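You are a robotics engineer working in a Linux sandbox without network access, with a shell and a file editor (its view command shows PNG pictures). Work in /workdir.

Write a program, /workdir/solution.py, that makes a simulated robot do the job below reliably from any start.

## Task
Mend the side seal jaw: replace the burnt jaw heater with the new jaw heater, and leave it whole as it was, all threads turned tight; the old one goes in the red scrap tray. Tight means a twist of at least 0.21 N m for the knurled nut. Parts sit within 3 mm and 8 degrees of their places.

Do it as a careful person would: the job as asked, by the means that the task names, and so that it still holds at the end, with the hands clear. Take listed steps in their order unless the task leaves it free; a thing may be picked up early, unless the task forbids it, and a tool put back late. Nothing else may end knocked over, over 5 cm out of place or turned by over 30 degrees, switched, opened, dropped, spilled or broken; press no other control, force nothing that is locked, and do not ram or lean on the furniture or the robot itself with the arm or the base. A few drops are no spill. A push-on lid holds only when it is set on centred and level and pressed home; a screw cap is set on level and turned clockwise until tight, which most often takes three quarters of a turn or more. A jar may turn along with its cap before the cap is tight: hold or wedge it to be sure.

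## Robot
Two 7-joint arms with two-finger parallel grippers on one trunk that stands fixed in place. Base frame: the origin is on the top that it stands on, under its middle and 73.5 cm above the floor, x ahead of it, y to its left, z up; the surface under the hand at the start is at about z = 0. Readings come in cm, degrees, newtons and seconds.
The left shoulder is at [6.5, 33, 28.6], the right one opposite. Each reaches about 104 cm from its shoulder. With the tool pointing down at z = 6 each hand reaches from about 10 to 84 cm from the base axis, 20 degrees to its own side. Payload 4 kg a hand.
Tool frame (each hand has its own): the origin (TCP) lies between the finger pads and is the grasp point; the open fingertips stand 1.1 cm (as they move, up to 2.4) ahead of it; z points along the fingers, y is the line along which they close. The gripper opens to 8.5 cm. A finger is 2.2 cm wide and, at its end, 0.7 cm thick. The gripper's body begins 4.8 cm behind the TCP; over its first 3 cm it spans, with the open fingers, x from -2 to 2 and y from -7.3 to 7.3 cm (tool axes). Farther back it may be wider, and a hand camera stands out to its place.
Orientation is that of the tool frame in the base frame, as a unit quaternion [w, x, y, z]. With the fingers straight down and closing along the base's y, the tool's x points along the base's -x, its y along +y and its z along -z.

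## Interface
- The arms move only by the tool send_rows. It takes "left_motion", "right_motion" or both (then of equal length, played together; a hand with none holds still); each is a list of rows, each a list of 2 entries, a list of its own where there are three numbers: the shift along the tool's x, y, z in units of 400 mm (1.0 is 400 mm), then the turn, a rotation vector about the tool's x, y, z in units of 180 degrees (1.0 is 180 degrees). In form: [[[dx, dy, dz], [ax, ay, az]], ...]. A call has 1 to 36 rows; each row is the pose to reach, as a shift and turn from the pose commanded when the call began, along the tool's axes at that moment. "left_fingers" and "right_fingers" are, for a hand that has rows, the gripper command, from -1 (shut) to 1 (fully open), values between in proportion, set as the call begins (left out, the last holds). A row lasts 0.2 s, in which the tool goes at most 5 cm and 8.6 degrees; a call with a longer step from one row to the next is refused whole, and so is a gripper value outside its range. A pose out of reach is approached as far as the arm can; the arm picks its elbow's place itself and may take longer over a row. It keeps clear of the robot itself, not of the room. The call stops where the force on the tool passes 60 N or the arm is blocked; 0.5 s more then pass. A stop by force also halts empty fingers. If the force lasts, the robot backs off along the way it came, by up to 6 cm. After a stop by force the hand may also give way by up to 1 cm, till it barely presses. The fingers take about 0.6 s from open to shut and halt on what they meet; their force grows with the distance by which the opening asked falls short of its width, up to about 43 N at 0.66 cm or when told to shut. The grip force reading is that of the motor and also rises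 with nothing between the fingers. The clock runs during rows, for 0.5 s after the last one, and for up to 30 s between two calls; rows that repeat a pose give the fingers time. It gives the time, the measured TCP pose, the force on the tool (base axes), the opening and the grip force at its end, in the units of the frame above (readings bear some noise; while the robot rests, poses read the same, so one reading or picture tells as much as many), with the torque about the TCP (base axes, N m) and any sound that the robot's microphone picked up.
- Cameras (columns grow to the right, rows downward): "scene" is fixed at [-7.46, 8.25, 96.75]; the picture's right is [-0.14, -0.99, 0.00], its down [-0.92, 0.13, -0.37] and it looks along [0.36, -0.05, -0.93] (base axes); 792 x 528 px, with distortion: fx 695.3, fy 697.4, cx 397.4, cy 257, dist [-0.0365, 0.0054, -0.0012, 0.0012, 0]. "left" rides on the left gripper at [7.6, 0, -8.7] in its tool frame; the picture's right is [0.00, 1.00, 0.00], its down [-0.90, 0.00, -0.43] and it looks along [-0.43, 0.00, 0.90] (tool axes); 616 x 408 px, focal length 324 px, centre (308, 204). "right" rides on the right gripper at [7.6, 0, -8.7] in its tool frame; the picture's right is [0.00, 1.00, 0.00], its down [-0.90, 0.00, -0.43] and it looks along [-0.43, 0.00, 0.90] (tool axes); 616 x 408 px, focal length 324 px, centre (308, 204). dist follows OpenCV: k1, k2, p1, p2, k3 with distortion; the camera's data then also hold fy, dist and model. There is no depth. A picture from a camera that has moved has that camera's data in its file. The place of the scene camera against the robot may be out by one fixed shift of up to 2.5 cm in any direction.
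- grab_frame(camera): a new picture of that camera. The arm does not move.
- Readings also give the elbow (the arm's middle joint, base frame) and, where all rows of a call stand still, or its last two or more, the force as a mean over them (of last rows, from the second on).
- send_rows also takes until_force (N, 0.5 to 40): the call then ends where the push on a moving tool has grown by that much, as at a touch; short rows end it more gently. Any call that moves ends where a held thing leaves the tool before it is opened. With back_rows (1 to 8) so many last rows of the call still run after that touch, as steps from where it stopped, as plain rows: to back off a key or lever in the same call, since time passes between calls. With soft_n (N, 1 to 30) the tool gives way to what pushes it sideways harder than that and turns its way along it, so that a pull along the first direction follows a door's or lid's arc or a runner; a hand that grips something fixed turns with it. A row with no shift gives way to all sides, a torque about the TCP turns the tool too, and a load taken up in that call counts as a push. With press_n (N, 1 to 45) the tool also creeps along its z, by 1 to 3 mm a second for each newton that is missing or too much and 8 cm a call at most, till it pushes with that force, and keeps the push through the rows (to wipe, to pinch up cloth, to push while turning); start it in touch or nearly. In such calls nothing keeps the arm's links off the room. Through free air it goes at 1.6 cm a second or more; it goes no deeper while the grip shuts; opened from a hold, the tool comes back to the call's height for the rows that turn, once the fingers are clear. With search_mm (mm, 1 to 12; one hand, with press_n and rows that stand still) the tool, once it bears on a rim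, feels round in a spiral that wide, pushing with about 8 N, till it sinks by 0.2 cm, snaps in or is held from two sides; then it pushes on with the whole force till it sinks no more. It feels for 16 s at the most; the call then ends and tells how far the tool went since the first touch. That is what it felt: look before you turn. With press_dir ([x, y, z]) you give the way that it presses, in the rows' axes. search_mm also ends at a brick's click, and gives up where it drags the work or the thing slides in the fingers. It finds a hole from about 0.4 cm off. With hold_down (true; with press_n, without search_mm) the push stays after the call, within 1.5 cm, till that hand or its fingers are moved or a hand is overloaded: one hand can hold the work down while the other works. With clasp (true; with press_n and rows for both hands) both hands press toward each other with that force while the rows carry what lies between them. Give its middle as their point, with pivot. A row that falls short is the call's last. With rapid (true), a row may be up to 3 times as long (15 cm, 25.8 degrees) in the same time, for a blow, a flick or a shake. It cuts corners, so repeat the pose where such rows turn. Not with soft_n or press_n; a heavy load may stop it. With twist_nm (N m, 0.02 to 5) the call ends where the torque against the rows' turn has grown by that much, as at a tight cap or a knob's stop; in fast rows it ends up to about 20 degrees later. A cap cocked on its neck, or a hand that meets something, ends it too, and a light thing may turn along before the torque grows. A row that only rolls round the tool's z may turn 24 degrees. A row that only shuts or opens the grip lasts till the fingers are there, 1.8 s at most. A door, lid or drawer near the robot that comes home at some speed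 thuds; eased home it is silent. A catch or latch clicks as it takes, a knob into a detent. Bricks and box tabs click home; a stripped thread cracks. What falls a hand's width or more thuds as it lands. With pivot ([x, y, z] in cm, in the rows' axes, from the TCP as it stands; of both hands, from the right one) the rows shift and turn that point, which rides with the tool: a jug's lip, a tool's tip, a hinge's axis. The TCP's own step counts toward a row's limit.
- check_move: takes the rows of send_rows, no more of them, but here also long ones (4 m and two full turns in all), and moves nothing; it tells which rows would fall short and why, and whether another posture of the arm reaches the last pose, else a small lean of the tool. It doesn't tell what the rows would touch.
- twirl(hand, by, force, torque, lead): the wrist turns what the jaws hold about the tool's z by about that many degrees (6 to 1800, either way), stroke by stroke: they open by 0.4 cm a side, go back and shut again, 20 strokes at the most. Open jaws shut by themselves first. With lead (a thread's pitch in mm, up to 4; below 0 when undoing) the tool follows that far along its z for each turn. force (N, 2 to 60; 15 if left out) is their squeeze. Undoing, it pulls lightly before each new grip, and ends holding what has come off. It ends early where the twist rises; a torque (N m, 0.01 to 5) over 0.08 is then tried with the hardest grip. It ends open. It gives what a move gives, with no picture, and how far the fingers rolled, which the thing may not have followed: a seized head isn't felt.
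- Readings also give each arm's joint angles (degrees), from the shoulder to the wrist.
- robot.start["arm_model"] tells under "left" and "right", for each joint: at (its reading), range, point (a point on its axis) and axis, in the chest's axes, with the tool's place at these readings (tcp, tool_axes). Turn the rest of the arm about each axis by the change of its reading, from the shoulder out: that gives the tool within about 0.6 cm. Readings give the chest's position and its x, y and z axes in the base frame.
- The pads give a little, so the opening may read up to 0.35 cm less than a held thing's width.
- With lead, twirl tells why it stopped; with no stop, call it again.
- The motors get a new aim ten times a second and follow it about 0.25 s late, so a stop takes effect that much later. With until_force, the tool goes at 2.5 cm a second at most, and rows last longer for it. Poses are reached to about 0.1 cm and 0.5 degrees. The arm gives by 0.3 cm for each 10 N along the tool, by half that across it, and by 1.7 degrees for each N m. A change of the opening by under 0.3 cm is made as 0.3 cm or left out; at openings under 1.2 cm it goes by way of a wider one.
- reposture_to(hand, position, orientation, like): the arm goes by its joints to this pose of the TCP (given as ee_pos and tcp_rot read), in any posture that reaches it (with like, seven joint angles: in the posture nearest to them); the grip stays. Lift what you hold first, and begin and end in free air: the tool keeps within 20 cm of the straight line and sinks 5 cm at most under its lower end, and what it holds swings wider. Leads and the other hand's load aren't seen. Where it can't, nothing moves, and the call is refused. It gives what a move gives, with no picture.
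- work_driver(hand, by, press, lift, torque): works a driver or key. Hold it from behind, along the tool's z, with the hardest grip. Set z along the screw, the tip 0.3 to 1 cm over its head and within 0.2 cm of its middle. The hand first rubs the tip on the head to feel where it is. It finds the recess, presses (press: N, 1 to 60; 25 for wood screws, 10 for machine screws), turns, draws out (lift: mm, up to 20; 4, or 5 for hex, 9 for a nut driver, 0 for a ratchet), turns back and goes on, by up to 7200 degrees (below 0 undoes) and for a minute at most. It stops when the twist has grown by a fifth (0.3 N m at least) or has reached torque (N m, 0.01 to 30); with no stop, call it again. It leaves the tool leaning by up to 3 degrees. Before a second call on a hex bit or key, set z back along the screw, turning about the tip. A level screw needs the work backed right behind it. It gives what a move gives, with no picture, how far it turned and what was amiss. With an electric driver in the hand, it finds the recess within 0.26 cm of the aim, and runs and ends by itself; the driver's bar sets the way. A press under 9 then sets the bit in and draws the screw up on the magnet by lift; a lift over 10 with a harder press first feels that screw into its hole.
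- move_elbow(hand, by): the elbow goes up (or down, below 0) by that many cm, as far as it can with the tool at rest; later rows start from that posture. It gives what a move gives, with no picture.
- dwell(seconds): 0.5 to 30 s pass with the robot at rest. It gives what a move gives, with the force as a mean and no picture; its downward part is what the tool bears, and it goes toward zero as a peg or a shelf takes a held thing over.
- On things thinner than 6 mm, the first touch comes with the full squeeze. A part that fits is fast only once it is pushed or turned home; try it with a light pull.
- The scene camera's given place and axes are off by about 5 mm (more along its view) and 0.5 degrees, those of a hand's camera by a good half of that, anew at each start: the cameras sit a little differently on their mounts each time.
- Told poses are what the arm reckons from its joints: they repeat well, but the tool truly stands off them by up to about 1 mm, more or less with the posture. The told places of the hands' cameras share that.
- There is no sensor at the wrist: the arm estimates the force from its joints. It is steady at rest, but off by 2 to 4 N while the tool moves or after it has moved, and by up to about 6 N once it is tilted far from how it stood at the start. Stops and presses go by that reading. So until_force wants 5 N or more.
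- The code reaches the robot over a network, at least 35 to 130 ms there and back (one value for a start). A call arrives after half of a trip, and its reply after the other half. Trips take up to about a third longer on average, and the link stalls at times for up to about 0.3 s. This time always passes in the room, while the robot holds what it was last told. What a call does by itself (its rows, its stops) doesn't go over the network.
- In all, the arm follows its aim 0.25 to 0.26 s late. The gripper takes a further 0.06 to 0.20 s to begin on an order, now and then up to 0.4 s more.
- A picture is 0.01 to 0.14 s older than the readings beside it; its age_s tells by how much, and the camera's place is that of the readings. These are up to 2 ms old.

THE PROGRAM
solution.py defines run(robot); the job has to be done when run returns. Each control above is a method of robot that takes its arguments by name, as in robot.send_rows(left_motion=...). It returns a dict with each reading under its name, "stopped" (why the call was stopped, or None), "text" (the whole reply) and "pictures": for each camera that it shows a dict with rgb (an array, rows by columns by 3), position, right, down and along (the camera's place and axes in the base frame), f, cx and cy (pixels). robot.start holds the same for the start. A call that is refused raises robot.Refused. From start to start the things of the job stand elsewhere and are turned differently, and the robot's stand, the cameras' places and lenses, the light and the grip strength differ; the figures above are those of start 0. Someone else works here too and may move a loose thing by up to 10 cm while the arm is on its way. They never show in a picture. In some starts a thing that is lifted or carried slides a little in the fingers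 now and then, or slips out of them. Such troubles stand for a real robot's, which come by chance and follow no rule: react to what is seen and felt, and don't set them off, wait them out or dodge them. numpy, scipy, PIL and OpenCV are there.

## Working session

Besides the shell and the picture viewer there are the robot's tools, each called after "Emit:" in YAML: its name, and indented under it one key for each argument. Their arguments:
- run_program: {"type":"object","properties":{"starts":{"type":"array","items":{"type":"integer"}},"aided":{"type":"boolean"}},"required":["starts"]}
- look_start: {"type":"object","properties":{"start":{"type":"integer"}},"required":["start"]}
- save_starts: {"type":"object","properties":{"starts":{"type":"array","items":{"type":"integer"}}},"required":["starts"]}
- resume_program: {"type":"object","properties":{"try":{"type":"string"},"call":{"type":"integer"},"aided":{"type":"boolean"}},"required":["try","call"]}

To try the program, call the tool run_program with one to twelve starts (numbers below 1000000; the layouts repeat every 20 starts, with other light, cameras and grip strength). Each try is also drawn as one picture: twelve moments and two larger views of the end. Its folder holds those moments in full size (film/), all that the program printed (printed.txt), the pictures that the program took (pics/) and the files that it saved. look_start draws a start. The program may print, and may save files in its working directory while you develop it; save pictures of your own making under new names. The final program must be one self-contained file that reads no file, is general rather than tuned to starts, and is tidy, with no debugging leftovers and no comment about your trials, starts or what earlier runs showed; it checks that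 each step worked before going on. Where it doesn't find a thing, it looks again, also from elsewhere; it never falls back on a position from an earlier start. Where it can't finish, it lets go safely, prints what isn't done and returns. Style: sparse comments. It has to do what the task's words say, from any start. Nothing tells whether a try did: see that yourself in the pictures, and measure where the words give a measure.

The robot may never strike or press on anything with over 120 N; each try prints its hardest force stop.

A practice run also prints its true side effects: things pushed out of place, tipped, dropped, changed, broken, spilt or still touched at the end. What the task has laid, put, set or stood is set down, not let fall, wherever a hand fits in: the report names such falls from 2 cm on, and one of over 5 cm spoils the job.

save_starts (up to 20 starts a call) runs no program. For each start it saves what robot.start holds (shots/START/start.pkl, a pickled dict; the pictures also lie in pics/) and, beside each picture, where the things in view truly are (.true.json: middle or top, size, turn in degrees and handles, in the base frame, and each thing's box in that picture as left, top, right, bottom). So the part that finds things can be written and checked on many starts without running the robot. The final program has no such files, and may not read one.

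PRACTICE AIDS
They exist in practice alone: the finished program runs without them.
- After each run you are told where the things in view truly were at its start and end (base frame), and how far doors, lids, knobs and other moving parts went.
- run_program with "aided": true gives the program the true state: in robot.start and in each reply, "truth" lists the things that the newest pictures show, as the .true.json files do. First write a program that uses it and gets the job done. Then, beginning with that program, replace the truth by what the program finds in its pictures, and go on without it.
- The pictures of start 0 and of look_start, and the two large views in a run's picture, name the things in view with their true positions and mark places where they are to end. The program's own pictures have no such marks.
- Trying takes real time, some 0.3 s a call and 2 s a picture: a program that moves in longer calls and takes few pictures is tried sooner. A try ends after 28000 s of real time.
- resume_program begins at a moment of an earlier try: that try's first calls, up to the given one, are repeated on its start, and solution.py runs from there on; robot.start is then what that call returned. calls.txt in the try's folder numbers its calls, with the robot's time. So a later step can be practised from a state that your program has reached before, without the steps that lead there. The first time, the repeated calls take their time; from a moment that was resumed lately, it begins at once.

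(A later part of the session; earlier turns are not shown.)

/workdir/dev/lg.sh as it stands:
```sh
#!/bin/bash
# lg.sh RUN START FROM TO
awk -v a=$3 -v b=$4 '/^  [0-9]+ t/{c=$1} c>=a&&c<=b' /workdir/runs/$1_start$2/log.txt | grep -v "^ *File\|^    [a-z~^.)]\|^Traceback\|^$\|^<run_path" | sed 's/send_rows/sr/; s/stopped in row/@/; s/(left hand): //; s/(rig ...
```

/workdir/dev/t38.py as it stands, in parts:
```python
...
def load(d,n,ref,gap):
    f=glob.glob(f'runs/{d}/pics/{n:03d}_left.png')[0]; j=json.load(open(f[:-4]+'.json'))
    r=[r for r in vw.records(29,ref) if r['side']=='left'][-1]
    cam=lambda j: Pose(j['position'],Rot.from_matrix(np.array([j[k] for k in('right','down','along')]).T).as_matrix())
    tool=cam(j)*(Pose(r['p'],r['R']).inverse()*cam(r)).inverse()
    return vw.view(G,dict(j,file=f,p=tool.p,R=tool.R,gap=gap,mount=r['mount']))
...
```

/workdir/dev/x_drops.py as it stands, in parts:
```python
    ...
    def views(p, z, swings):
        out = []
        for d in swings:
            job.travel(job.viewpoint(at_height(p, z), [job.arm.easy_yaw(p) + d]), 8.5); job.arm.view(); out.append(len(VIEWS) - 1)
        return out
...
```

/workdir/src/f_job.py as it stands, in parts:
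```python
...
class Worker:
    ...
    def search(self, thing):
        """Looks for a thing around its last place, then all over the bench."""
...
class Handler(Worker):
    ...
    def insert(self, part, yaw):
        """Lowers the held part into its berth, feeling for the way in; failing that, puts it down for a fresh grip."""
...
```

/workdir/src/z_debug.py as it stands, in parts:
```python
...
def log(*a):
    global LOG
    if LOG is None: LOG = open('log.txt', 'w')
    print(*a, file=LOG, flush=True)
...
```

```bash
cd /workdir && grep -n "view 5[0-9]$\|view 6[0-9]$" runs/030_start58/log.txt | cut -c1-60 | head -30; dev/lg.sh 030 58 225 330 | cut -c1-165
```

```text
284:  245 t530.7 grab_frame l n [38.98, 34.42, 21.07] yp[-17
288:  249 t536.9 grab_frame l n [39.04, 34.57, 12.75] yp[-77
295:  253 t550.9 grab_frame l n [38.86, 34.53, 10.92] yp[-22
301:  258 t563.8 grab_frame l n [40.65, 33.03, 2.62] yp[-47.
309:  265 t582.1 grab_frame l n [41.63, 52.07, 5.56] yp[73.0
331:  270 t592.9 grab_frame l n [41.5, 57.71, 6.75] yp[-197.
353:  275 t601.1 grab_frame l n [34.18, 61.83, 8.56] yp[-257
375:  280 t611.1 grab_frame l n [29.67, 66.21, 8.99] yp[-167
381:  285 t623.3 grab_frame l n [31.82, 66.85, 12.54] yp[-22
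383:  287 t627.0 grab_frame l n [31.91, 66.81, 12.68] yp[-12
385:  289 t630.6 grab_frame l n [31.86, 66.83, 12.61] yp[-28
392:  293 t641.3 grab_frame l n [28.58, 66.05, 2.74] yp[12.0
401:  301 t651.6 grab_frame l n [33.94, 68.89, 10.81] yp[-18
408:  307 t660.9 grab_frame l n [32.07, 69.62, 15.93] yp[-25
410:  309 t664.6 grab_frame l n [32.02, 69.6, 15.79] yp[-126
412:  311 t668.2 grab_frame l n [32.06, 69.62, 15.89] yp[-22
424:  320 t687.3 grab_frame l n [27.92, 71.03, 2.79] yp[-19.
432:  327 t696.0 grab_frame l n [30.3, 70.79, 10.75] yp[-19.
439:  333 t705.2 grab_frame l n [28.41, 71.62, 15.92] yp[-20
442:  336 t710.8 grab_frame l n [28.43, 71.48, 15.95] yp[-12
  225 t504.2 sr l n7 [41.01, 32.95, 2.62] yp[-44.0, -0.0] g3.76 F[1.8, -2.0, 2.4] J[-9, 36, -12, 124, 19, 22, -155] until_force   
  226 t504.2 grab_frame l n [41.01, 32.95, 2.62] yp[-44.0, -0.0] g3.76 F[1.8, -2.0, 2.4] J[-9, 36, -12, 124, 19, 22, -155]   view 45
shows new heater 0.50 new heater [39.18, 34.61, 0.8] u [0.72, -0.69, 0.0] score 0.52 sup 0.50 err [-0.02, -0.09, 0.1] tilt 88
  227 t505.2 sr l n1 [41.11, 32.71, 2.62] yp[-44.0, -0.0] g3.76 F[-0.3, -0.8, 1.1] J[-8, 36, -12, 124, 19, 22, -155]   
  228 t506.3 sr l n1 [41.1, 32.71, 2.61] yp[-44.0, -0.0] g1.56 F[-0.4, -0.9, 1.1] J[-8, 36, -12, 124, 19, 22, -155]   
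  229 t507.8 sr l n18 [41.08, 32.73, 7.12] yp[-44.0, -0.0] g0.0 F[-0.8, -2.0, -1.0] J[-11, 30, -15, 122, 16, 30, -152] @ 4 the held thing left the tool; the commande
OOPS the new heater slipped out of the fingers call 229
           ~~~~~~~~~~~~~^^^^^^^^^^^^^^^
  230 t510.2 sr l n8 [40.99, 32.7, 26.47] yp[-44.0, -0.0] g0.0 F[0.4, -0.4, -1.7] J[-16, 10, -19, 105, 4, 66, -140]   
  231 t511.9 sr l n6 [39.21, 34.67, 26.26] yp[-77.0, 0.0] g8.53 F[0.2, -1.7, 1.5] J[-22, 8, -21, 108, 3, 65, -103]   
  232 t512.9 sr l n2 [39.15, 34.62, 24.02] yp[-77.0, 0.0] g8.53 F[-0.2, -1.7, 2.7] J[-24, 9, -25, 111, 4, 61, -105]   
  233 t512.9 grab_frame l n [39.15, 34.62, 24.02] yp[-77.0, 0.0] g8.53 F[-0.2, -1.7, 2.7] J[-24, 9, -25, 111, 4, 61, -105]   view 46
  234 t513.8 sr l n1 [39.08, 34.57, 26.46] yp[-77.0, 0.0] g8.53 F[-2.0, -1.7, -0.8] J[-25, 7, -24, 108, 3, 66, -104]   
  235 t517.3 sr l n15 [39.24, 34.67, 23.97] yp[-177.0, 0.0] g8.53 F[-0.5, -1.2, 1.5] J[-35, 11, -38, 110, 8, 61, -8]   
  236 t517.3 grab_frame l n [39.24, 34.67, 23.97] yp[-177.0, 0.0] g8.53 F[-0.5, -1.2, 1.5] J[-35, 11, -38, 110, 8, 61, -8]   view 47
  237 t520.8 sr l n14 [39.13, 34.65, 26.41] yp[83.0, -0.0] g8.53 F[0.3, -0.3, -0.1] J[-51, 12, -56, 107, 11, 66, 88]   
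  238 t521.7 sr l n2 [39.13, 34.59, 24.02] yp[83.0, -0.0] g8.53 F[0.7, 1.3, 2.3] J[-50, 15, -57, 110, 14, 62, 85]   
  239 t521.7 grab_frame l n [39.13, 34.59, 24.02] yp[83.0, -0.0] g8.53 F[0.7, 1.3, 2.3] J[-50, 15, -57, 110, 14, 62, 85]   view 48
candidate new heater [38.99, 34.53, 0.8] u [0.74, -0.68, 0.0] score 0.63 sup 0.60 err [-0.01, -0.07, 0.1] tilt 88
  240 t524.5 sr l n6 [39.07, 34.53, 12.78] yp[82.0, 0.0] g8.53 F[-1.1, -1.4, 0.3] J[-38, 26, -46, 122, 28, 43, 71]   
  241 t524.5 grab_frame l n [39.07, 34.53, 12.78] yp[82.0, 0.0] g8.53 F[-1.1, -1.4, 0.3] J[-38, 26, -46, 122, 28, 43, 71]   view 49
  242 t526.3 sr l n6 [38.97, 34.63, 26.35] yp[82.0, 0.0] g8.53 F[0.4, -2.2, 0.1] J[-52, 12, -58, 108, 12, 66, 87]   
  243 t529.9 sr l n15 [39.02, 34.55, 21.61] yp[-177.0, 0.0] g8.53 F[0.9, -1.0, 0.2] J[-34, 13, -36, 113, 8, 57, -9]   
  244 t530.7 sr l n1 [38.98, 34.42, 21.07] yp[-177.0, 0.0] g8.53 F[0.5, -1.0, 2.3] J[-33, 13, -36, 114, 9, 56, -10]   
  245 t530.7 grab_frame l n [38.98, 34.42, 21.07] yp[-177.0, 0.0] g8.53 F[0.5, -1.0, 2.3] J[-33, 13, -36, 114, 9, 56, -10]   view 50
  246 t531.5 sr l n1 [38.98, 34.5, 21.65] yp[-177.0, 0.0] g8.53 F[-1.4, -0.9, -1.7] J[-33, 12, -36, 113, 9, 57, -10]   
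  247 t535.1 sr l n15 [38.95, 34.48, 24.24] yp[-77.0, -0.0] g8.53 F[0.5, -0.9, 0.8] J[-20, 8, -19, 111, 3, 61, -104]   
  248 t536.9 sr l n6 [39.04, 34.57, 12.75] yp[-77.0, -0.0] g8.53 F[0.3, -1.7, 1.5] J[-18, 20, -19, 122, 11, 39, -111]   
  249 t536.9 grab_frame l n [39.04, 34.57, 12.75] yp[-77.0, -0.0] g8.53 F[0.3, -1.7, 1.5] J[-18, 20, -19, 122, 11, 39, -111]   view 51
examine new heater [38.92, 34.52, 0.79] u [0.74, -0.67, 0.0] score 0.55 sup 0.49 err [-0.08, -0.08, 0.09] tilt 88
leaning new heater [38.93, 34.57, 0.62] u [0.73, -0.68, 0.08] score 0.61 sup 0.61 err [-0.07, -0.03, -0.08] tilt 88
seen 61 True new heater [38.92, 34.52, 0.79] u [0.74, -0.67, 0.0] score 0.55  err [-0.08, -0.08, 0.09] tilt 88
  250 t544.0 sr l n6 [39.04, 34.66, 26.44] yp[-77.0, 0.0] g8.53 F[-0.4, -1.8, -0.2] J[-21, 7, -20, 108, 2, 66, -102]   
  251 t548.9 sr l n21 [39.0, 34.48, 21.6] yp[-222.0, 0.0] g5.52 F[0.6, -1.2, -1.0] J[-40, 14, -45, 113, 12, 57, 31]   
  252 t550.9 sr l n6 [38.86, 34.53, 10.92] yp[-222.0, -0.0] g5.52 F[0.3, -0.9, 1.7] J[-32, 26, -38, 123, 26, 38, 18]   
  253 t550.9 grab_frame l n [38.86, 34.53, 10.92] yp[-222.0, -0.0] g5.52 F[0.3, -0.9, 1.7] J[-32, 26, -38, 123, 26, 38, 18]   view 52
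sight new heater [39.11, 34.65, 0.79] u [0.69, -0.73, 0.0] score 0.52 sup 0.46 err [0.11, 0.05, 0.09] tilt 88
  254 t553.3 sr l n5 [38.82, 34.42, 21.64] yp[-222.0, -0.0] g5.52 F[0.9, -1.0, -1.4] J[-41, 14, -46, 114, 12, 57, 32]   
  255 t559.1 sr l n26 [40.64, 33.1, 27.29] yp[-47.0, 0.0] g3.84 F[-1.0, -0.6, 0.1] J[-16, 8, -17, 105, 3, 67, -136]   
  256 t561.9 sr l n11 [40.58, 32.99, 6.03] yp[-47.0, 0.0] g3.84 F[0.0, -0.3, 0.4] J[-9, 30, -11, 124, 13, 27, -146]   
  257 t563.8 sr l n7 [40.65, 33.03, 2.62] yp[-47.0, -0.0] g3.84 F[-1.5, -1.9, -0.4] J[-7, 35, -9, 125, 16, 21, -149] until_force   
  258 t563.8 grab_frame l n [40.65, 33.03, 2.62] yp[-47.0, -0.0] g3.84 F[-1.5, -1.9, -0.4] J[-7, 35, -9, 125, 16, 21, -149]   view 53
shows new heater 0.48 new heater [38.97, 34.56, 0.79] u [0.73, -0.68, 0.0] score 0.52 sup 0.48 err [-0.03, -0.04, 0.09] tilt 88
  259 t564.9 sr l n1 [40.52, 32.91, 2.63] yp[-47.0, -0.0] g3.84 F[1.0, -0.2, 0.4] J[-7, 35, -9, 125, 16, 20, -148]   
  260 t566.0 sr l n1 [40.53, 32.91, 2.64] yp[-47.0, 0.0] g1.59 F[1.0, -0.3, 0.6] J[-7, 35, -10, 125, 16, 20, -148]   
  261 t570.4 sr l n18 [40.57, 32.9, 24.2] yp[-47.0, 0.0] g1.59 F[-0.3, -0.3, -0.8] J[-15, 10, -17, 108, 3, 62, -137]   
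  262 t578.1 sr l n36 [41.4, 48.46, 26.27] yp[-241.0, 0.0] g1.56 F[-1.3, -1.4, 1.2] J[-53, 17, -38, 98, 11, 68, 73]   
  263 t581.3 sr l n13 [41.82, 52.09, 6.23] yp[73.0, 0.0] g1.56 F[0.0, -1.8, -1.2] J[-53, 40, -37, 112, 37, 40, 101]   
  264 t582.1 sr l n1 [41.63, 52.07, 5.56] yp[73.0, 0.0] g1.56 F[0.8, -0.2, 1.6] J[-53, 41, -36, 113, 38, 39, 100]   
  265 t582.1 grab_frame l n [41.63, 52.07, 5.56] yp[73.0, 0.0] g1.56 F[0.8, -0.2, 1.6] J[-53, 41, -36, 113, 38, 39, 100]   view 54
hold new heater [40.95, 49.93, 2.54] u [0.3, 0.96, 0.0] score 0.60 sup 0.62 err [-0.05, 0.03, -1.16] tilt 87 BIG
  266 t586.0 sr l n14 [41.73, 52.11, 2.94] yp[73.0, 0.0] g1.56 F[-0.9, -1.8, -0.2] J[-51, 43, -33, 114, 41, 35, 98] until_force   
OOPS the new heater did not meet the table call 266
           ~~~~~~~~~~~~~^^^^^^^^^^^^^^^
  267 t587.3 sr l n4 [41.75, 52.14, 7.41] yp[73.0, -0.0] g1.56 F[1.1, -2.1, -3.6] J[-55, 39, -38, 112, 35, 42, 102]   
  268 t592.1 sr l n21 [41.6, 57.81, 7.29] yp[-197.0, -0.0] g1.56 F[-2.1, -4.2, -1.6] J[-47, 36, -17, 107, 16, 39, 38]   
  269 t592.9 sr l n1 [41.5, 57.71, 6.75] yp[-197.0, -0.0] g1.56 F[-1.0, -1.1, -0.3] J[-47, 37, -17, 107, 16, 38, 37]   
  270 t592.9 grab_frame l n [41.5, 57.71, 6.75] yp[-197.0, -0.0] g1.56 F[-1.0, -1.1, -0.3] J[-47, 37, -17, 107, 16, 38, 37]   view 55
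hold new heater [43.49, 57.05, 1.95] u [-0.96, 0.3, -0.0] score 0.66 sup 0.66 err [-0.21, 0.05, -2.95] tilt 87 BIG
  271 t596.1 sr l n11 [41.62, 57.77, 4.72] yp[-197.0, 0.0] g1.56 F[-0.1, -0.2, -0.5] J[-46, 40, -16, 108, 18, 35, 35] until_force   
OOPS the new heater did not meet the table call 271
  272 t597.6 sr l n4 [41.56, 57.82, 9.12] yp[-197.0, 0.0] g1.56 F[0.1, -0.8, -1.5] J[-48, 35, -19, 106, 16, 42, 37]   
  273 t600.3 sr l n11 [34.22, 61.8, 9.07] yp[-257.0, 0.0] g1.56 F[-0.8, -1.7, 0.0] J[-70, 36, -35, 111, 30, 42, 94]   
  274 t601.1 sr l n1 [34.18, 61.83, 8.56] yp[-257.0, 0.0] g1.56 F[-1.4, -1.6, 2.3] J[-70, 36, -35, 112, 31, 42, 94]   
  275 t601.1 grab_frame l n [34.18, 61.83, 8.56] yp[-257.0, 0.0] g1.56 F[-1.4, -1.6, 2.3] J[-70, 36, -35, 112, 31, 42, 94]   view 56
hold new heater [34.61, 59.89, 3.38] u [-0.23, 0.97, 0.0] score 0.63 sup 0.65 err [-0.09, 0.29, -3.32] tilt 87 BIG
  276 t605.9 sr l n18 [34.1, 61.7, 5.1] yp[-257.0, -0.0] g1.56 F[-0.5, -0.8, 1.0] J[-68, 40, -31, 113, 34, 37, 91] until_force   
OOPS the new heater did not meet the table call 276
  277 t607.2 sr l n4 [34.1, 61.73, 9.53] yp[-257.0, -0.0] g1.56 F[-1.9, -1.2, -1.7] J[-71, 35, -36, 111, 29, 43, 95]   
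  278 t610.4 sr l n13 [29.7, 66.34, 9.42] yp[-167.0, 0.0] g1.56 F[0.6, -2.9, -1.7] J[-63, 31, -12, 111, 9, 39, 33]   
  279 t611.1 sr l n1 [29.67, 66.21, 8.99] yp[-167.0, -0.0] g1.56 F[-0.6, 0.0, 1.2] J[-63, 32, -11, 111, 10, 38, 33]   
  280 t611.1 grab_frame l n [29.67, 66.21, 8.99] yp[-167.0, -0.0] g1.56 F[-0.6, 0.0, 1.2] J[-63, 32, -11, 111, 10, 38, 33]   view 57
hold new heater [31.93, 66.74, 6.97] u [-0.97, -0.22, -0.0] score 0.61 sup 0.61 err [0.03, 0.04, -0.13] tilt 87
  281 t619.2 sr l n36 [29.6, 66.29, 2.63] yp[-167.0, -0.0] g1.56 F[0.1, -2.4, 2.6] J[-61, 39, -9, 114, 12, 27, 31] until_force @ 35 touch
  282 t620.2 sr l n1 [29.6, 66.29, 2.62] yp[-167.0, -0.0] g3.32 F[0.1, -2.2, 2.3] J[-61, 39, -9, 114, 12, 27, 31]   
  283 t621.0 sr l n1 [29.61, 66.23, 4.69] yp[-167.0, 0.0] g3.32 F[-2.1, -1.0, 0.8] J[-62, 37, -9, 113, 11, 31, 31]   
  284 t623.3 sr l n9 [31.82, 66.85, 12.54] yp[-228.0, 0.0] g8.53 F[-1.1, -2.2, -1.0] J[-74, 32, -30, 105, 21, 48, 80]   
  285 t623.3 grab_frame l n [31.82, 66.85, 12.54] yp[-228.0, 0.0] g8.53 F[-1.1, -2.2, -1.0] J[-74, 32, -30, 105, 21, 48, 80]   view 58
  286 t627.0 sr l n15 [31.91, 66.81, 12.68] yp[-127.0, 0.0] g8.53 F[-1.7, -1.3, -1.1] J[-56, 29, -4, 105, 2, 46, -2]   
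  287 t627.0 grab_frame l n [31.91, 66.81, 12.68] yp[-127.0, 0.0] g8.53 F[-1.7, -1.3, -1.1] J[-56, 29, -4, 105, 2, 46, -2]   view 59
  288 t630.6 sr l n15 [31.86, 66.83, 12.61] yp[-28.0, -0.0] g8.53 F[0.2, 0.2, -2.6] J[-36, 30, 23, 107, -16, 47, -85]   
  289 t630.6 grab_frame l n [31.86, 66.83, 12.61] yp[-28.0, -0.0] g8.53 F[0.2, 0.2, -2.6] J[-36, 30, 23, 107, -16, 47, -85]   view 60
examine new heater [31.93, 66.76, 0.8] u [-0.98, -0.2, 0.0] score 0.54 sup 0.47 err [0.03, -0.04, 0.1] tilt 88
leaning new heater [31.86, 66.86, 0.52] u [-0.96, -0.24, 0.12] score 0.57 sup 0.51 err [-0.04, 0.06, -0.18] tilt 88
seen 60 True new heater [31.93, 66.76, 0.8] u [-0.98, -0.2, 0.0] score 0.54  err [0.03, -0.04, 0.1] tilt 88
  290 t637.5 sr l n5 [29.72, 66.29, 8.63] yp[-3.0, 22.0] g3.76 F[-1.5, 0.8, 1.0] J[-64, 30, 9, 122, -51, 33, -61]   
  291 t639.1 sr l n4 [28.53, 66.06, 6.29] yp[12.0, 35.0] g3.76 F[-0.3, -0.1, 1.9] J[-87, 37, -9, 134, -98, 28, -15]   
  292 t641.3 sr l n8 [28.58, 66.05, 2.74] yp[12.0, 35.0] g3.76 F[0.0, 1.1, 2.2] J[-84, 43, -5, 135, -109, 31, -2] until_force   
  293 t641.3 grab_frame l n [28.58, 66.05, 2.74] yp[12.0, 35.0] g3.76 F[0.0, 1.1, 2.2] J[-84, 43, -5, 135, -109, 31, -2]   view 61
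shows new heater 0.50 new heater [31.98, 66.88, 0.8] u [-0.97, -0.22, 0.0] score 0.52 sup 0.50 err [0.08, 0.08, 0.1] tilt 88
  294 t642.6 sr l n1 [28.57, 66.06, 2.75] yp[12.0, 35.0] g1.59 F[0.1, 1.3, 2.3] J[-84, 43, -5, 135, -109, 31, -2]   
  295 t644.1 sr l n4 [28.6, 66.05, 6.99] yp[12.0, 35.0] g1.59 F[-1.5, 0.3, -0.9] J[-88, 35, -10, 134, -96, 27, -18]   
  296 t646.3 sr l n5 [30.59, 67.24, 10.59] yp[-0.0, 0.0] g1.59 F[1.5, -1.2, -0.3] J[-32, 32, 33, 109, -25, 45, -101]   
  297 t647.9 sr l n5 [32.68, 68.28, 11.77] yp[-11.0, -34.0] g1.59 F[1.0, -2.1, -0.2] J[-13, 52, 43, 86, -3, 71, -119]   
  298 t649.0 sr l n3 [33.98, 68.87, 11.45] yp[-18.0, -55.0] g1.59 F[0.3, -2.1, -1.5] J[-6, 65, 45, 75, 5, 81, -122]   
  299 t650.9 move_elbow l n [33.94, 68.9, 11.5] yp[-18.0, -55.0] g1.59 F[-0.4, -1.2, -1.0] J[-22, 58, 13, 75, 28, 87, -141]   
  300 t651.6 sr l n1 [33.94, 68.89, 10.81] yp[-18.0, -55.0] g1.59 F[1.7, -2.3, -0.9] J[-21, 60, 14, 74, 28, 87, -141]   
  301 t651.6 grab_frame l n [33.94, 68.89, 10.81] yp[-18.0, -55.0] g1.59 F[1.7, -2.3, -0.9] J[-21, 60, 14, 74, 28, 87, -141]   view 62
hold new heater [30.91, 69.89, 7.42] u [0.31, -0.1, 0.94] score 0.78 sup 0.83 err [-1.09, 0.29, 0.02] tilt 2 BIG
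  302 t653.4 sr l n3 [33.96, 68.99, 11.07] yp[-18.0, -36.0] g1.59 F[1.4, -0.9, -3.5] J[-28, 47, 10, 85, 23, 72, -137]   
  303 t657.4 sr l n18 [33.84, 69.01, 8.11] yp[-18.0, -36.0] g1.56 F[0.5, -0.7, 0.9] J[-29, 50, 9, 86, 24, 69, -139] until_force @ 17 touch
  304 t658.4 sr l n1 [33.84, 69.0, 8.1] yp[-18.0, -36.0] g3.35 F[0.7, -0.8, 0.8] J[-29, 50, 9, 86, 24, 69, -139]   
  305 t659.9 sr l n5 [32.35, 69.46, 14.52] yp[-24.0, -6.0] g8.53 F[0.4, -2.4, -0.1] J[-52, 30, -3, 98, 9, 53, -111]   
  306 t660.9 sr l n2 [32.07, 69.62, 15.93] yp[-25.0, -0.0] g8.53 F[0.6, -0.8, -0.7] J[-59, 29, -6, 98, 4, 54, -104]   
  307 t660.9 grab_frame l n [32.07, 69.62, 15.93] yp[-25.0, -0.0] g8.53 F[0.6, -0.8, -0.7] J[-59, 29, -6, 98, 4, 54, -104]   view 63
  308 t664.6 sr l n15 [32.02, 69.6, 15.79] yp[-126.0, -0.0] g8.53 F[-1.5, -0.4, 1.2] J[-77, 32, -33, 98, 21, 56, -18]   
  309 t664.6 grab_frame l n [32.02, 69.6, 15.79] yp[-126.0, -0.0] g8.53 F[-1.5, -0.4, 1.2] J[-77, 32, -33, 98, 21, 56, -18]   view 64
  310 t668.2 sr l n15 [32.06, 69.62, 15.89] yp[-225.0, -0.0] g8.53 F[0.3, 1.7, -1.4] J[-90, 42, -59, 98, 40, 64, 64]   
  311 t668.2 grab_frame l n [32.06, 69.62, 15.89] yp[-225.0, -0.0] g8.53 F[0.3, 1.7, -1.4] J[-90, 42, -59, 98, 40, 64, 64]   view 65
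examine new heater [31.16, 69.92, 0.8] u [-0.94, 0.33, 0.0] score 0.61 sup 0.57 err [-0.04, -0.08, 0.1] tilt 88
leaning new heater [31.16, 69.92, 0.78] u [-0.94, 0.33, 0.03] score 0.62 sup 0.56 err [-0.04, -0.08, 0.08] tilt 88
seen 53 True new heater [31.16, 69.92, 0.8] u [-0.94, 0.33, 0.0] score 0.61  err [-0.04, -0.08, 0.1] tilt 88
  312 t675.4 sr l n5 [31.38, 69.84, 15.87] yp[-188.0, 7.0] g3.84 F[2.5, -2.8, -1.6] J[-81, 39, -47, 95, 35, 66, 31]   
  313 t676.9 sr l n5 [30.53, 70.2, 15.96] yp[-152.0, 12.0] g3.84 F[1.4, -2.7, 0.7] J[-75, 40, -37, 87, 27, 74, 3]   
  314 t678.9 sr l n7 [29.72, 70.41, 25.45] yp[-115.0, 19.0] g3.84 F[-0.6, -3.5, -0.5] J[-75, 38, -30, 70, 12, 94, -18]   
  315 t680.4 sr l n5 [29.05, 70.68, 26.91] yp[-78.0, 25.0] g3.84 F[0.2, -2.2, 0.4] J[-81, 37, -24, 69, -2, 95, -43]   
  316 t682.2 sr l n5 [28.4, 70.95, 27.59] yp[-41.0, 32.0] g3.84 F[-1.5, -2.8, 2.8] J[-89, 30, -18, 82, -20, 83, -61]   
  317 t683.8 sr l n5 [27.85, 71.07, 16.02] yp[-20.0, 35.0] g3.84 F[-1.1, -1.2, 2.7] J[-95, 34, -16, 103, -31, 55, -59]   
  318 t685.4 sr l n5 [27.89, 71.12, 6.28] yp[-19.0, 36.0] g3.84 F[-1.1, 0.3, 3.1] J[-96, 46, -18, 107, -34, 42, -51]   
  319 t687.3 sr l n7 [27.92, 71.03, 2.79] yp[-19.0, 35.0] g3.84 F[-0.6, -0.2, 2.3] J[-96, 50, -18, 108, -35, 37, -48] until_force   
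  320 t687.3 grab_frame l n [27.92, 71.03, 2.79] yp[-19.0, 35.0] g3.84 F[-0.6, -0.2, 2.3] J[-96, 50, -18, 108, -35, 37, -48]   view 66
shows new heater 0.57 new heater [31.23, 69.92, 0.8] u [-0.94, 0.35, 0.0] score 0.58 sup 0.57 err [0.03, -0.08, 0.1] tilt 88
  321 t688.7 sr l n1 [27.91, 71.03, 2.82] yp[-19.0, 35.0] g1.59 F[-0.6, -0.4, 2.5] J[-96, 50, -18, 108, -35, 37, -48]   
  322 t690.9 sr l n8 [27.9, 71.03, 11.51] yp[-19.0, 35.0] g1.59 F[0.7, -0.3, 0.2] J[-95, 39, -17, 106, -32, 48, -55]   
  323 t692.5 sr l n5 [28.88, 71.06, 11.64] yp[-19.0, -0.0] g1.59 F[-2.1, -0.6, 1.2] J[-55, 31, 6, 103, -4, 46, -97]   
  324 t694.1 sr l n5 [29.67, 70.9, 11.7] yp[-19.0, -34.0] g1.59 F[0.5, -3.0, -2.1] J[-26, 44, 21, 91, 17, 64, -127]   
  325 t695.2 sr l n3 [30.42, 70.87, 11.57] yp[-19.0, -55.0] g1.59 F[1.5, -2.0, -1.7] J[-18, 58, 26, 81, 23, 79, -134]   
  326 t696.0 sr l n1 [30.3, 70.79, 10.75] yp[-19.0, -56.0] g1.59 F[3.7, -1.1, -0.6] J[-17, 59, 26, 81, 23, 78, -135]   
  327 t696.0 grab_frame l n [30.3, 70.79, 10.75] yp[-19.0, -56.0] g1.59 F[3.7, -1.1, -0.6] J[-17, 59, 26, 81, 23, 78, -135]   view 67
hold new heater [27.27, 71.86, 7.39] u [0.31, -0.11, 0.94] score 0.79 sup 0.84 err [-1.13, 0.26, 0.09] tilt 3 BIG
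  328 t697.8 sr l n3 [30.35, 70.88, 11.06] yp[-19.0, -36.0] g1.59 F[0.6, -1.6, -2.5] J[-25, 46, 22, 90, 17, 65, -128]   
  329 t701.8 sr l n18 [30.26, 70.88, 8.14] yp[-19.0, -37.0] g1.59 F[0.7, -1.8, 0.5] J[-25, 50, 21, 90, 18, 62, -130] until_force @ 18 touch
  330 t702.8 sr l n1 [30.26, 70.88, 8.13] yp[-19.0, -37.0] g3.35 F[0.9, -1.9, 0.5] J[-25, 50, 21, 90, 18, 62, -130]   
```

```bash
cd /workdir && python3 dev/vw.py 030 58 54,55,62,67,77,82 1 2; cat dev/t38.py; cat dev/vw.py
```

```text
import sys,json,glob; sys.path.insert(0,'dev'); import vw, numpy as np, cv2
G=vw.code(); globals().update({k:G[k] for k in 'Pose Model turn best_fit heater_shape SLIDING SWINGING UP rating rod View NUT Rot'.split()})
def load(d,n,ref,gap):
    f=glob.glob(f'runs/{d}/pics/{n:03d}_left.png')[0]; j=json.load(open(f[:-4]+'.json'))
    r=[r for r in vw.records(29,ref) if r['side']=='left'][-1]
    cam=lambda j: Pose(j['position'],Rot.from_matrix(np.array([j[k] for k in('right','down','along')]).T).as_matrix())
    tool=cam(j)*(Pose(r['p'],r['R']).inverse()*cam(r)).inverse()
    return vw.view(G,dict(j,file=f,p=tool.p,R=tool.R,gap=gap,mount=r['mount']))
if __name__=='__main__':
  ims=[]
  for d,n,ref,gap,shape,z0 in (('028_start315',218,315,1.55,heater_shape('steel','white'),4.4),('028_start312',348,312,2.75,NUT,1.75)):
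    v=load(d,n,ref,gap); tool=v.tool; model=Model(shape); seat=Pose([0,0,z0],turn('x',180)); slid=[Pose(seat.p+z*UP,seat.R) for z in (0,-0.4,0.4,0.8,1.2)]
    raw=v.raw.copy()
    for pose,s in (best_fit(model,[tool*g for g in slid],[v],SLIDING,axes=tool.R),best_fit(model,[tool*Pose(R=turn('y',a))*g for a in (0,7,-7,15,-15) for g in slid[::2]],[v],SWINGING,axes=tool.R)):
        g=tool.inverse()*pose; print(d,np.round(g.p,2),round(np.degrees(g.R[0,2]),1),round(s,2))
        v.raw=raw.copy(); vw.draw(v,model,pose); ims.append(v.raw[150:320,258:358])
  vw.sheet(ims,4,4)
"""vw.py run start view,view,... [scale] [ncols] -> /tmp/m.png ; also a library"""
import sys, json, glob, re, runpy
import numpy as np, cv2
def code():
    src = ''.join(open(f).read() for f in sorted(glob.glob('/workdir/src/[a-z]_*.py'))); G = {}; exec(compile(src, 'src', 'exec'), G); G['log'] = lambda *a: print(*a); return G
def records(run, start):
    d = glob.glob(f'/workdir/runs/{int(run):03d}_start{start}*')[0]; d = [x for x in glob.glob(f'/workdir/runs/{int(run):03d}_start{start}*') if re.search(rf'start{start}(\D|$)', x)][0]
    V = json.load(open(d + '/views.json')); P = [f for f in glob.glob(d + '/pics/*.png') if not f.split('/')[-1].startswith('000')]
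    P.sort(key=lambda f: int(f.split('/')[-1].split('_')[0]))
    for v, f in zip(V, P[len(P) - len(V):] if len(P) > len(V) else P): v['file'] = f
    return V
def view(G, r):
    pic = dict(r, rgb=cv2.imread(r['file'])[..., ::-1]); v = G['View'](pic, G['Pose'](r['p'], r['R']), r['gap'], G['Pose'](*r['mount'])); v.raw = pic['rgb'].copy(); v.tool = G['Pose'](r['p'], r['R']); return v
def draw(v, model, pose, col=(255, 0, 255)):
    e = v.edges(model, pose, 1.5)
    if e:
        for (x, y), o in zip(e['uv'], e['offset']): cv2.circle(v.raw, (int(round(x)), int(round(y))), 1, (0, 255, 0) if abs(o) < 1.2 else col, -1)
def sheet(ims, scale=0.8, nc=3, out='/tmp/m.png'):
    ims = [cv2.resize(np.ascontiguousarray(i), None, fx=scale, fy=scale, interpolation=cv2.INTER_AREA if scale < 1 else cv2.INTER_CUBIC) for i in ims]; ims += [ims[0] * 0] * (-len(ims) % nc)
    cv2.imwrite(out, np.vstack([np.hstack(ims[k:k + nc]) for k in range(0, len(ims), nc)])[..., ::-1])
if __name__ == '__main__':
    R = records(*sys.argv[1:3]); ks = [int(k) for k in sys.argv[3].split(',')]
    sheet([cv2.putText(cv2.imread(R[k]['file'])[..., ::-1].copy(), str(k), (5, 25), 0, 0.9, (255, 255, 0), 2) for k in ks], float(sys.argv[4]) if len(sys.argv) > 4 else 0.8, int(sys.argv[5]) if len(sys.argv) > 5 else min(3, len(ks)))
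```

View /tmp/m.png

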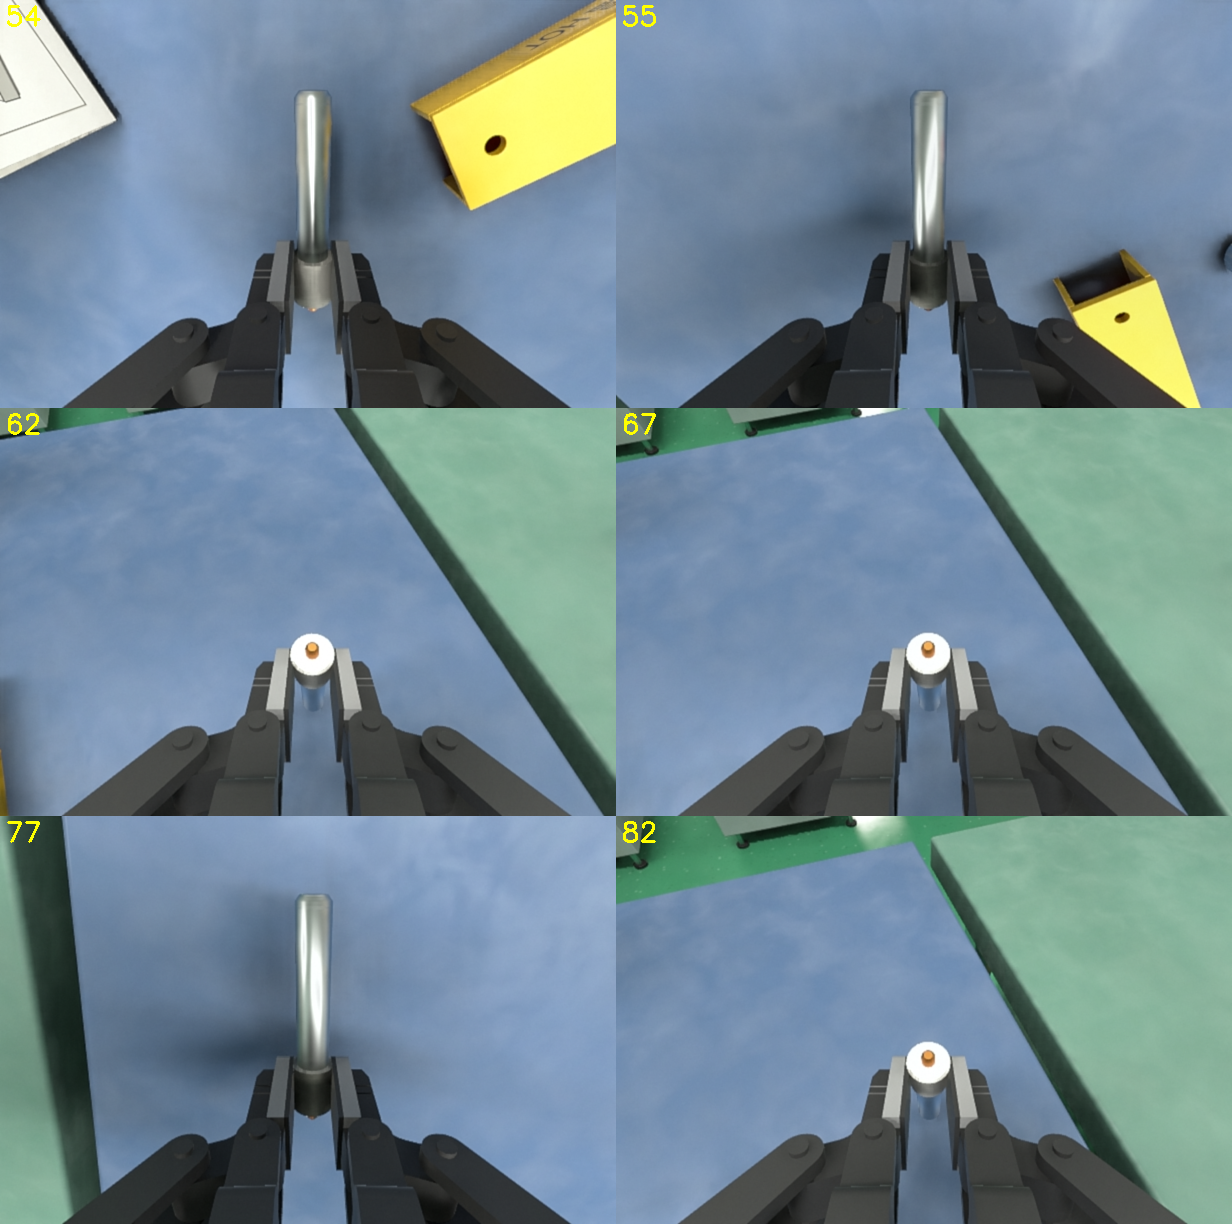

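```bash
cd /workdir && cat > dev/t40.py <<'E'
"""Real motion in the fingers for grips that are not plain upright ones."""
import sys,re,glob,json; sys.path.insert(0,'dev'); import numpy as np
for d in sorted(glob.glob('runs/0[123]*_start*')):
    try: L=open(d+'/log.txt').read().splitlines(); V=json.load(open(d+'/views.json'))
    except Exception: continue
    last={}; 
    for i,l in enumerate(L):
        if ' view ' in l: k=int(l.split()[-1])
        if l.startswith('hold') and 'err' in l:
            name=' '.join(l.split()[1:3]); p,u,e=(np.array(eval(x)) for x in re.findall(r'\[[^]]*\]',l)[:3]); tilt=int(re.search(r'tilt (\d+)',l)[1])
            R=np.array(V[k]['R']); pitch=np.degrees(np.arccos(-R[2,2]))
            if pitch<5 and tilt<5: continue
            if L[i+1].startswith('insert'): continue
            true=(p-e-V[k]['p'])@R
            print(d[5:].replace('_start','/'),k,name.split()[1],f'pitch {pitch:.0f} est {np.degrees(np.arccos(np.clip(u[2],-1,1))):.0f} true {tilt}',np.round(true[::2],1),'e',np.round(e@R,1)[::2],re.search(r'sup [\d.]+',l)[0] if 'sup' in l else '')
E
python3 dev/t40.py > /tmp/t40.txt; wc -l /tmp/t40.txt; grep heater /tmp/t40.txt | tail -70
```

```text
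12 /tmp/t40.txt
014/1 36 heater pitch 13 est 14 true 13 [-0.1  4.5] e [-0.1  0.1] sup 0.61
014/1 38 heater pitch 14 est 0 true 14 [-0.1  4.5] e [-1.4  0.6] sup 0.29
014/1 40 heater pitch 1 est 8 true 9 [0.3 4.4] e [ 0.1 -0.1] sup 0.68
014/1 47 heater pitch 16 est 18 true 23 [-0.5 -0.2] e [0.8 4. ] sup 0.25
014/1 48 heater pitch 16 est 0 true 24 [-0.4 -0.2] e [2.2 3.4] sup 0.16
014/1 49 heater pitch 15 est 0 true 23 [-0.5 -0.3] e [2.2 3.4] sup 0.16
014/1 50 heater pitch 16 est 0 true 23 [-0.4 -0.2] e [2.2 2.8] sup 0.16
014/4 33 heater pitch 11 est 11 true 11 [-0.1  4.4] e [-0.1  0.1] sup 0.59
014/4 35 heater pitch 11 est 11 true 10 [-0.1  4.5] e [-0.2  0.2] sup 0.59/workdir/dev/t40.py:11: RuntimeWarning: invalid value encountered in arccos
  R=np.array(V[k]['R']); pitch=np.degrees(np.arccos(-R[2,2]))
Traceback (most recent call last):
  File "/workdir/dev/t40.py", line 8, in <module>
    if ' view ' in l: k=int(l.split()[-1])
                        ~~~^^^^^^^^^^^^^^^
ValueError: invalid literal for int() with base 10: 'UP)]'
```

```bash
cd /workdir && sed -i "s/if ' view ' in l: k=/if re.search(r' view \\\\d+$',l): k=/; s/np.arccos(-R\[2,2\])/np.arccos(min(1,-R[2,2]))/" dev/t40.py && python3 dev/t40.py > /tmp/t40.txt; wc -l /tmp/t40.txt; grep heater /tmp/t40.txt | tail -n +10 | tail -60; echo; grep -v heater /tmp/t40.txt | tail -60
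```

```text
82 /tmp/t40.txt
016/9 37 heater pitch 0 est 90 true 88 [-0.6  1.8] e [-0.1  0.1] sup 0.66
019/10 41 heater pitch 62 est 0 true 4 [-1.9  3.3] e [ 0.1 -0.1] sup 0.74
025/207 39 heater pitch 0 est 90 true 88 [2.7 1.9] e [-0.   0.2] sup 0.49
025/207 44 heater pitch 62 est 0 true 2 [-1.9  3.3] e [-0.1 -0.1] sup 0.76
025/216 34 heater pitch 7 est 0 true 7 [-0.   4.3] e [0.1 0.5] sup 0.53
025/216 37 heater pitch 7 est 8 true 15 [-0.4  4.3] e [-0.1  0.7] sup 0.67
030/58 54 heater pitch 0 est 90 true 87 [2.3 1.9] e [-0.   1.2] sup 0.62
030/58 55 heater pitch 0 est 90 true 87 [2.3 1.9] e [-0.2  2.9] sup 0.66
030/58 56 heater pitch 0 est 90 true 87 [2.3 1.9] e [-0.3  3.3] sup 0.65
030/58 57 heater pitch 0 est 90 true 87 [2.3 1.9] e [0.  0.1] sup 0.61
030/58 62 heater pitch 55 est 20 true 2 [-1.6  3.6] e [0.7 0.9] sup 0.83
030/58 67 heater pitch 56 est 20 true 3 [-1.7  3.6] e [0.7 0.9] sup 0.84
030/58 72 heater pitch 55 est 20 true 2 [-1.7  3.6] e [0.6 1. ] sup 0.84
030/58 77 heater pitch 0 est 81 true 88 [2.7 1.9] e [-0.1  0.4] sup 0.68
030/58 82 heater pitch 55 est 18 true 2 [-1.6  3.6] e [0.6 0.9] sup 0.84
030/58 87 heater pitch 0 est 90 true 88 [-0.1  1.9] e [ 0.1 -0.2] sup 0.53
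030/58 92 heater pitch 55 est 18 true 2 [-1.8  4. ] e [0.7 0.9] sup 0.83
030/58 97 heater pitch 0 est 81 true 88 [2.7 1.9] e [-0.1  0.4] sup 0.59
030/58 102 heater pitch 55 est 18 true 3 [-1.5  3.6] e [0.7 0.9] sup 0.81
030/58 107 heater pitch 0 est 83 true 88 [-0.6  1.8] e [-0.3  0.5] sup 0.63
030/58 112 heater pitch 55 est 20 true 2 [-1.6  3.7] e [0.6 0.9] sup 0.84
030/58 117 heater pitch 0 est 90 true 88 [0.  1.8] e [ 0.1 -0.2] sup 0.51
030/58 122 heater pitch 55 est 18 true 2 [-1.6  3.6] e [0.7 0.9] sup 0.82
030/58 127 heater pitch 0 est 90 true 88 [-2.6  1.9] e [-0.3  0.4] sup 0.45
030/58 132 heater pitch 55 est 18 true 2 [-1.5  3.6] e [0.7 0.9] sup 0.85
030/58 137 heater pitch 0 est 90 true 88 [2.7 1.8] e [ 0.1 -0.1] sup 0.56
030/58 142 heater pitch 55 est 18 true 6 [-1.6  3.8] e [0.6 0.6] sup 0.82
030/58 147 heater pitch 0 est 91 true 88 [-0.8  1.8] e [-0.  -0.1] sup 0.48

016/1 71 nut pitch 35 est 90 true 90 [-0.7  1.9] e [ 0.1 -0.1] sup 0.42
016/1 76 nut pitch 55 est 0 true 0 [0.1 1.6] e [-0.   0.1] sup 0.75
016/5 49 guard pitch 0 est 180 true 180 [-3.6  1.8] e [-0.  0.] sup 0.74
016/5 54 guard pitch 35 est 90 true 90 [1.7 4.4] e [-0.1  0.2] sup 0.77
016/5 59 guard pitch 35 est 0 true 0 [ 2.9 -0.7] e [-0.1  0.1] sup 0.63
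016/8 45 guard pitch 61 est 90 true 90 [-2.7  3.2] e [-0.2  0.1] sup 0.73
017/9 9 bar pitch 30 est 90 true 89 [1.8 4.2] e [ 0.  -0.1] sup 0.95
017/9 14 bar pitch 55 est 90 true 90 [-3.   3.8] e [ 0.1 -0.1] sup 0.86
017/9 19 bar pitch 0 est 90 true 90 [0.1 1.8] e [ 0.  -0.1] sup 0.91
017/9 24 bar pitch 35 est 0 true 179 [-3.   3.4] e [0.1 0. ] sup 0.91
017/9 29 bar pitch 0 est 0 true 180 [-0.   1.9] e [-0.1  0. ] sup 0.97
019/0 58 nut pitch 0 est 0 true 180 [-0.9  1.8] e [0.1 0.2] sup 0.65
019/13 66 nut pitch 0 est 180 true 180 [0.  1.7] e [-0.  0.] sup 0.53
019/13 72 nut pitch 55 est 90 true 90 [0.6 2. ] e [ 0.  -0.1] sup 0.51
019/13 77 nut pitch 55 est 0 true 1 [0.4 1.5] e [-0.1  0.1] sup 0.75
019/13 78 nut pitch 56 est 0 true 0 [0.3 1.6] e [-0.  0.] sup 0.77
019/14 78 nut pitch 0 est 90 true 90 [0.1 1.7] e [-0.  -0.1] sup 0.76
019/14 83 nut pitch 56 est 0 true 1 [0.1 1.6] e [-0.  0.] sup 0.77
019/15 65 nut pitch 0 est 180 true 180 [-0.8  1.8] e [ 0.1 -0.1] sup 0.57
019/15 70 nut pitch 55 est 91 true 90 [0.5 2.1] e [-0.  -0.1] sup 0.48
019/15 71 nut pitch 55 est 90 true 90 [0.4 2. ] e [ 0.1 -0.1] sup 0.58
019/15 92 nut pitch 55 est 0 true 0 [0.2 1.5] e [-0.  0.] sup 0.75
019/17 53 bar pitch 25 est 0 true 176 [3.3 1.1] e [-0.  0.] sup 0.91
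019/17 58 bar pitch 0 est 0 true 180 [-0.   1.7] e [0.  0.1] sup 0.96
019/17 68 nut pitch 0 est 90 true 90 [-0.   1.8] e [0. 0.] sup 0.39
019/17 73 nut pitch 55 est 11 true 1 [0.1 1.7] e [-0.1  0.3] sup 0.90
019/18 48 bar pitch 0 est 0 true 180 [-0.   1.8] e [ 0.1 -0. ] sup 0.97
019/18 53 guard pitch 0 est 90 true 91 [-0.7  1.7] e [-0.1  0. ] sup 0.71
019/18 58 guard pitch 55 est 90 true 91 [-2.8  3.5] e [0. 0.] sup 0.68
019/18 63 guard pitch 54 est 0 true 1 [-2.1 -1.3] e [ 0.  -0.1] sup 0.94
019/3 64 nut pitch 25 est 0 true 0 [0.3 2.1] e [ 0.  -0.1] sup 0.85
019/6 51 guard pitch 55 est 90 true 90 [-2.3  4.3] e [0.  0.1] sup 0.75
019/6 56 guard pitch 63 est 0 true 0 [1.5 4.5] e [0. 0.] sup 0.78
020/18 2 guard pitch 0 est 90 true 91 [-0.7  1.8] e [-0.   0.1] sup 0.76
020/18 7 guard pitch 55 est 90 true 91 [-2.8  3.4] e [-0.   0.1] sup 0.69
020/18 12 guard pitch 55 est 0 true 1 [-2.1 -1.3] e [-0.  -0.1] sup 0.95
021/0 2 nut pitch 0 est 180 true 180 [-1.   1.8] e [ 0.1 -0.2] sup 0.80
021/0 3 nut pitch 0 est 180 true 180 [-1.   1.7] e [ 0.1 -0.1] sup 0.85
021/0 8 nut pitch 55 est 91 true 91 [0.5 2.1] e [-0.   0.1] sup 0.67
021/0 13 nut pitch 55 est 0 true 0 [0.1 1.7] e [-0.  0.] sup 0.79
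025/244 61 nut pitch 55 est 90 true 91 [0.3 2.1] e [0.1 0. ] sup 0.78
025/244 66 nut pitch 55 est 0 true 1 [0.2 1.5] e [0.1 0.2] sup 0.66
026/215 8 nut pitch 25 est 0 true 176 [-0.8  2.6] e [ 0.4 -0.1] sup 0.55
026/215 13 nut pitch 35 est 90 true 90 [-0.7  1.9] e [ 0.  -0.1] sup 0.70
026/215 18 nut pitch 56 est 0 true 1 [0.2 1.7] e [-0.  0.] sup 0.62
```

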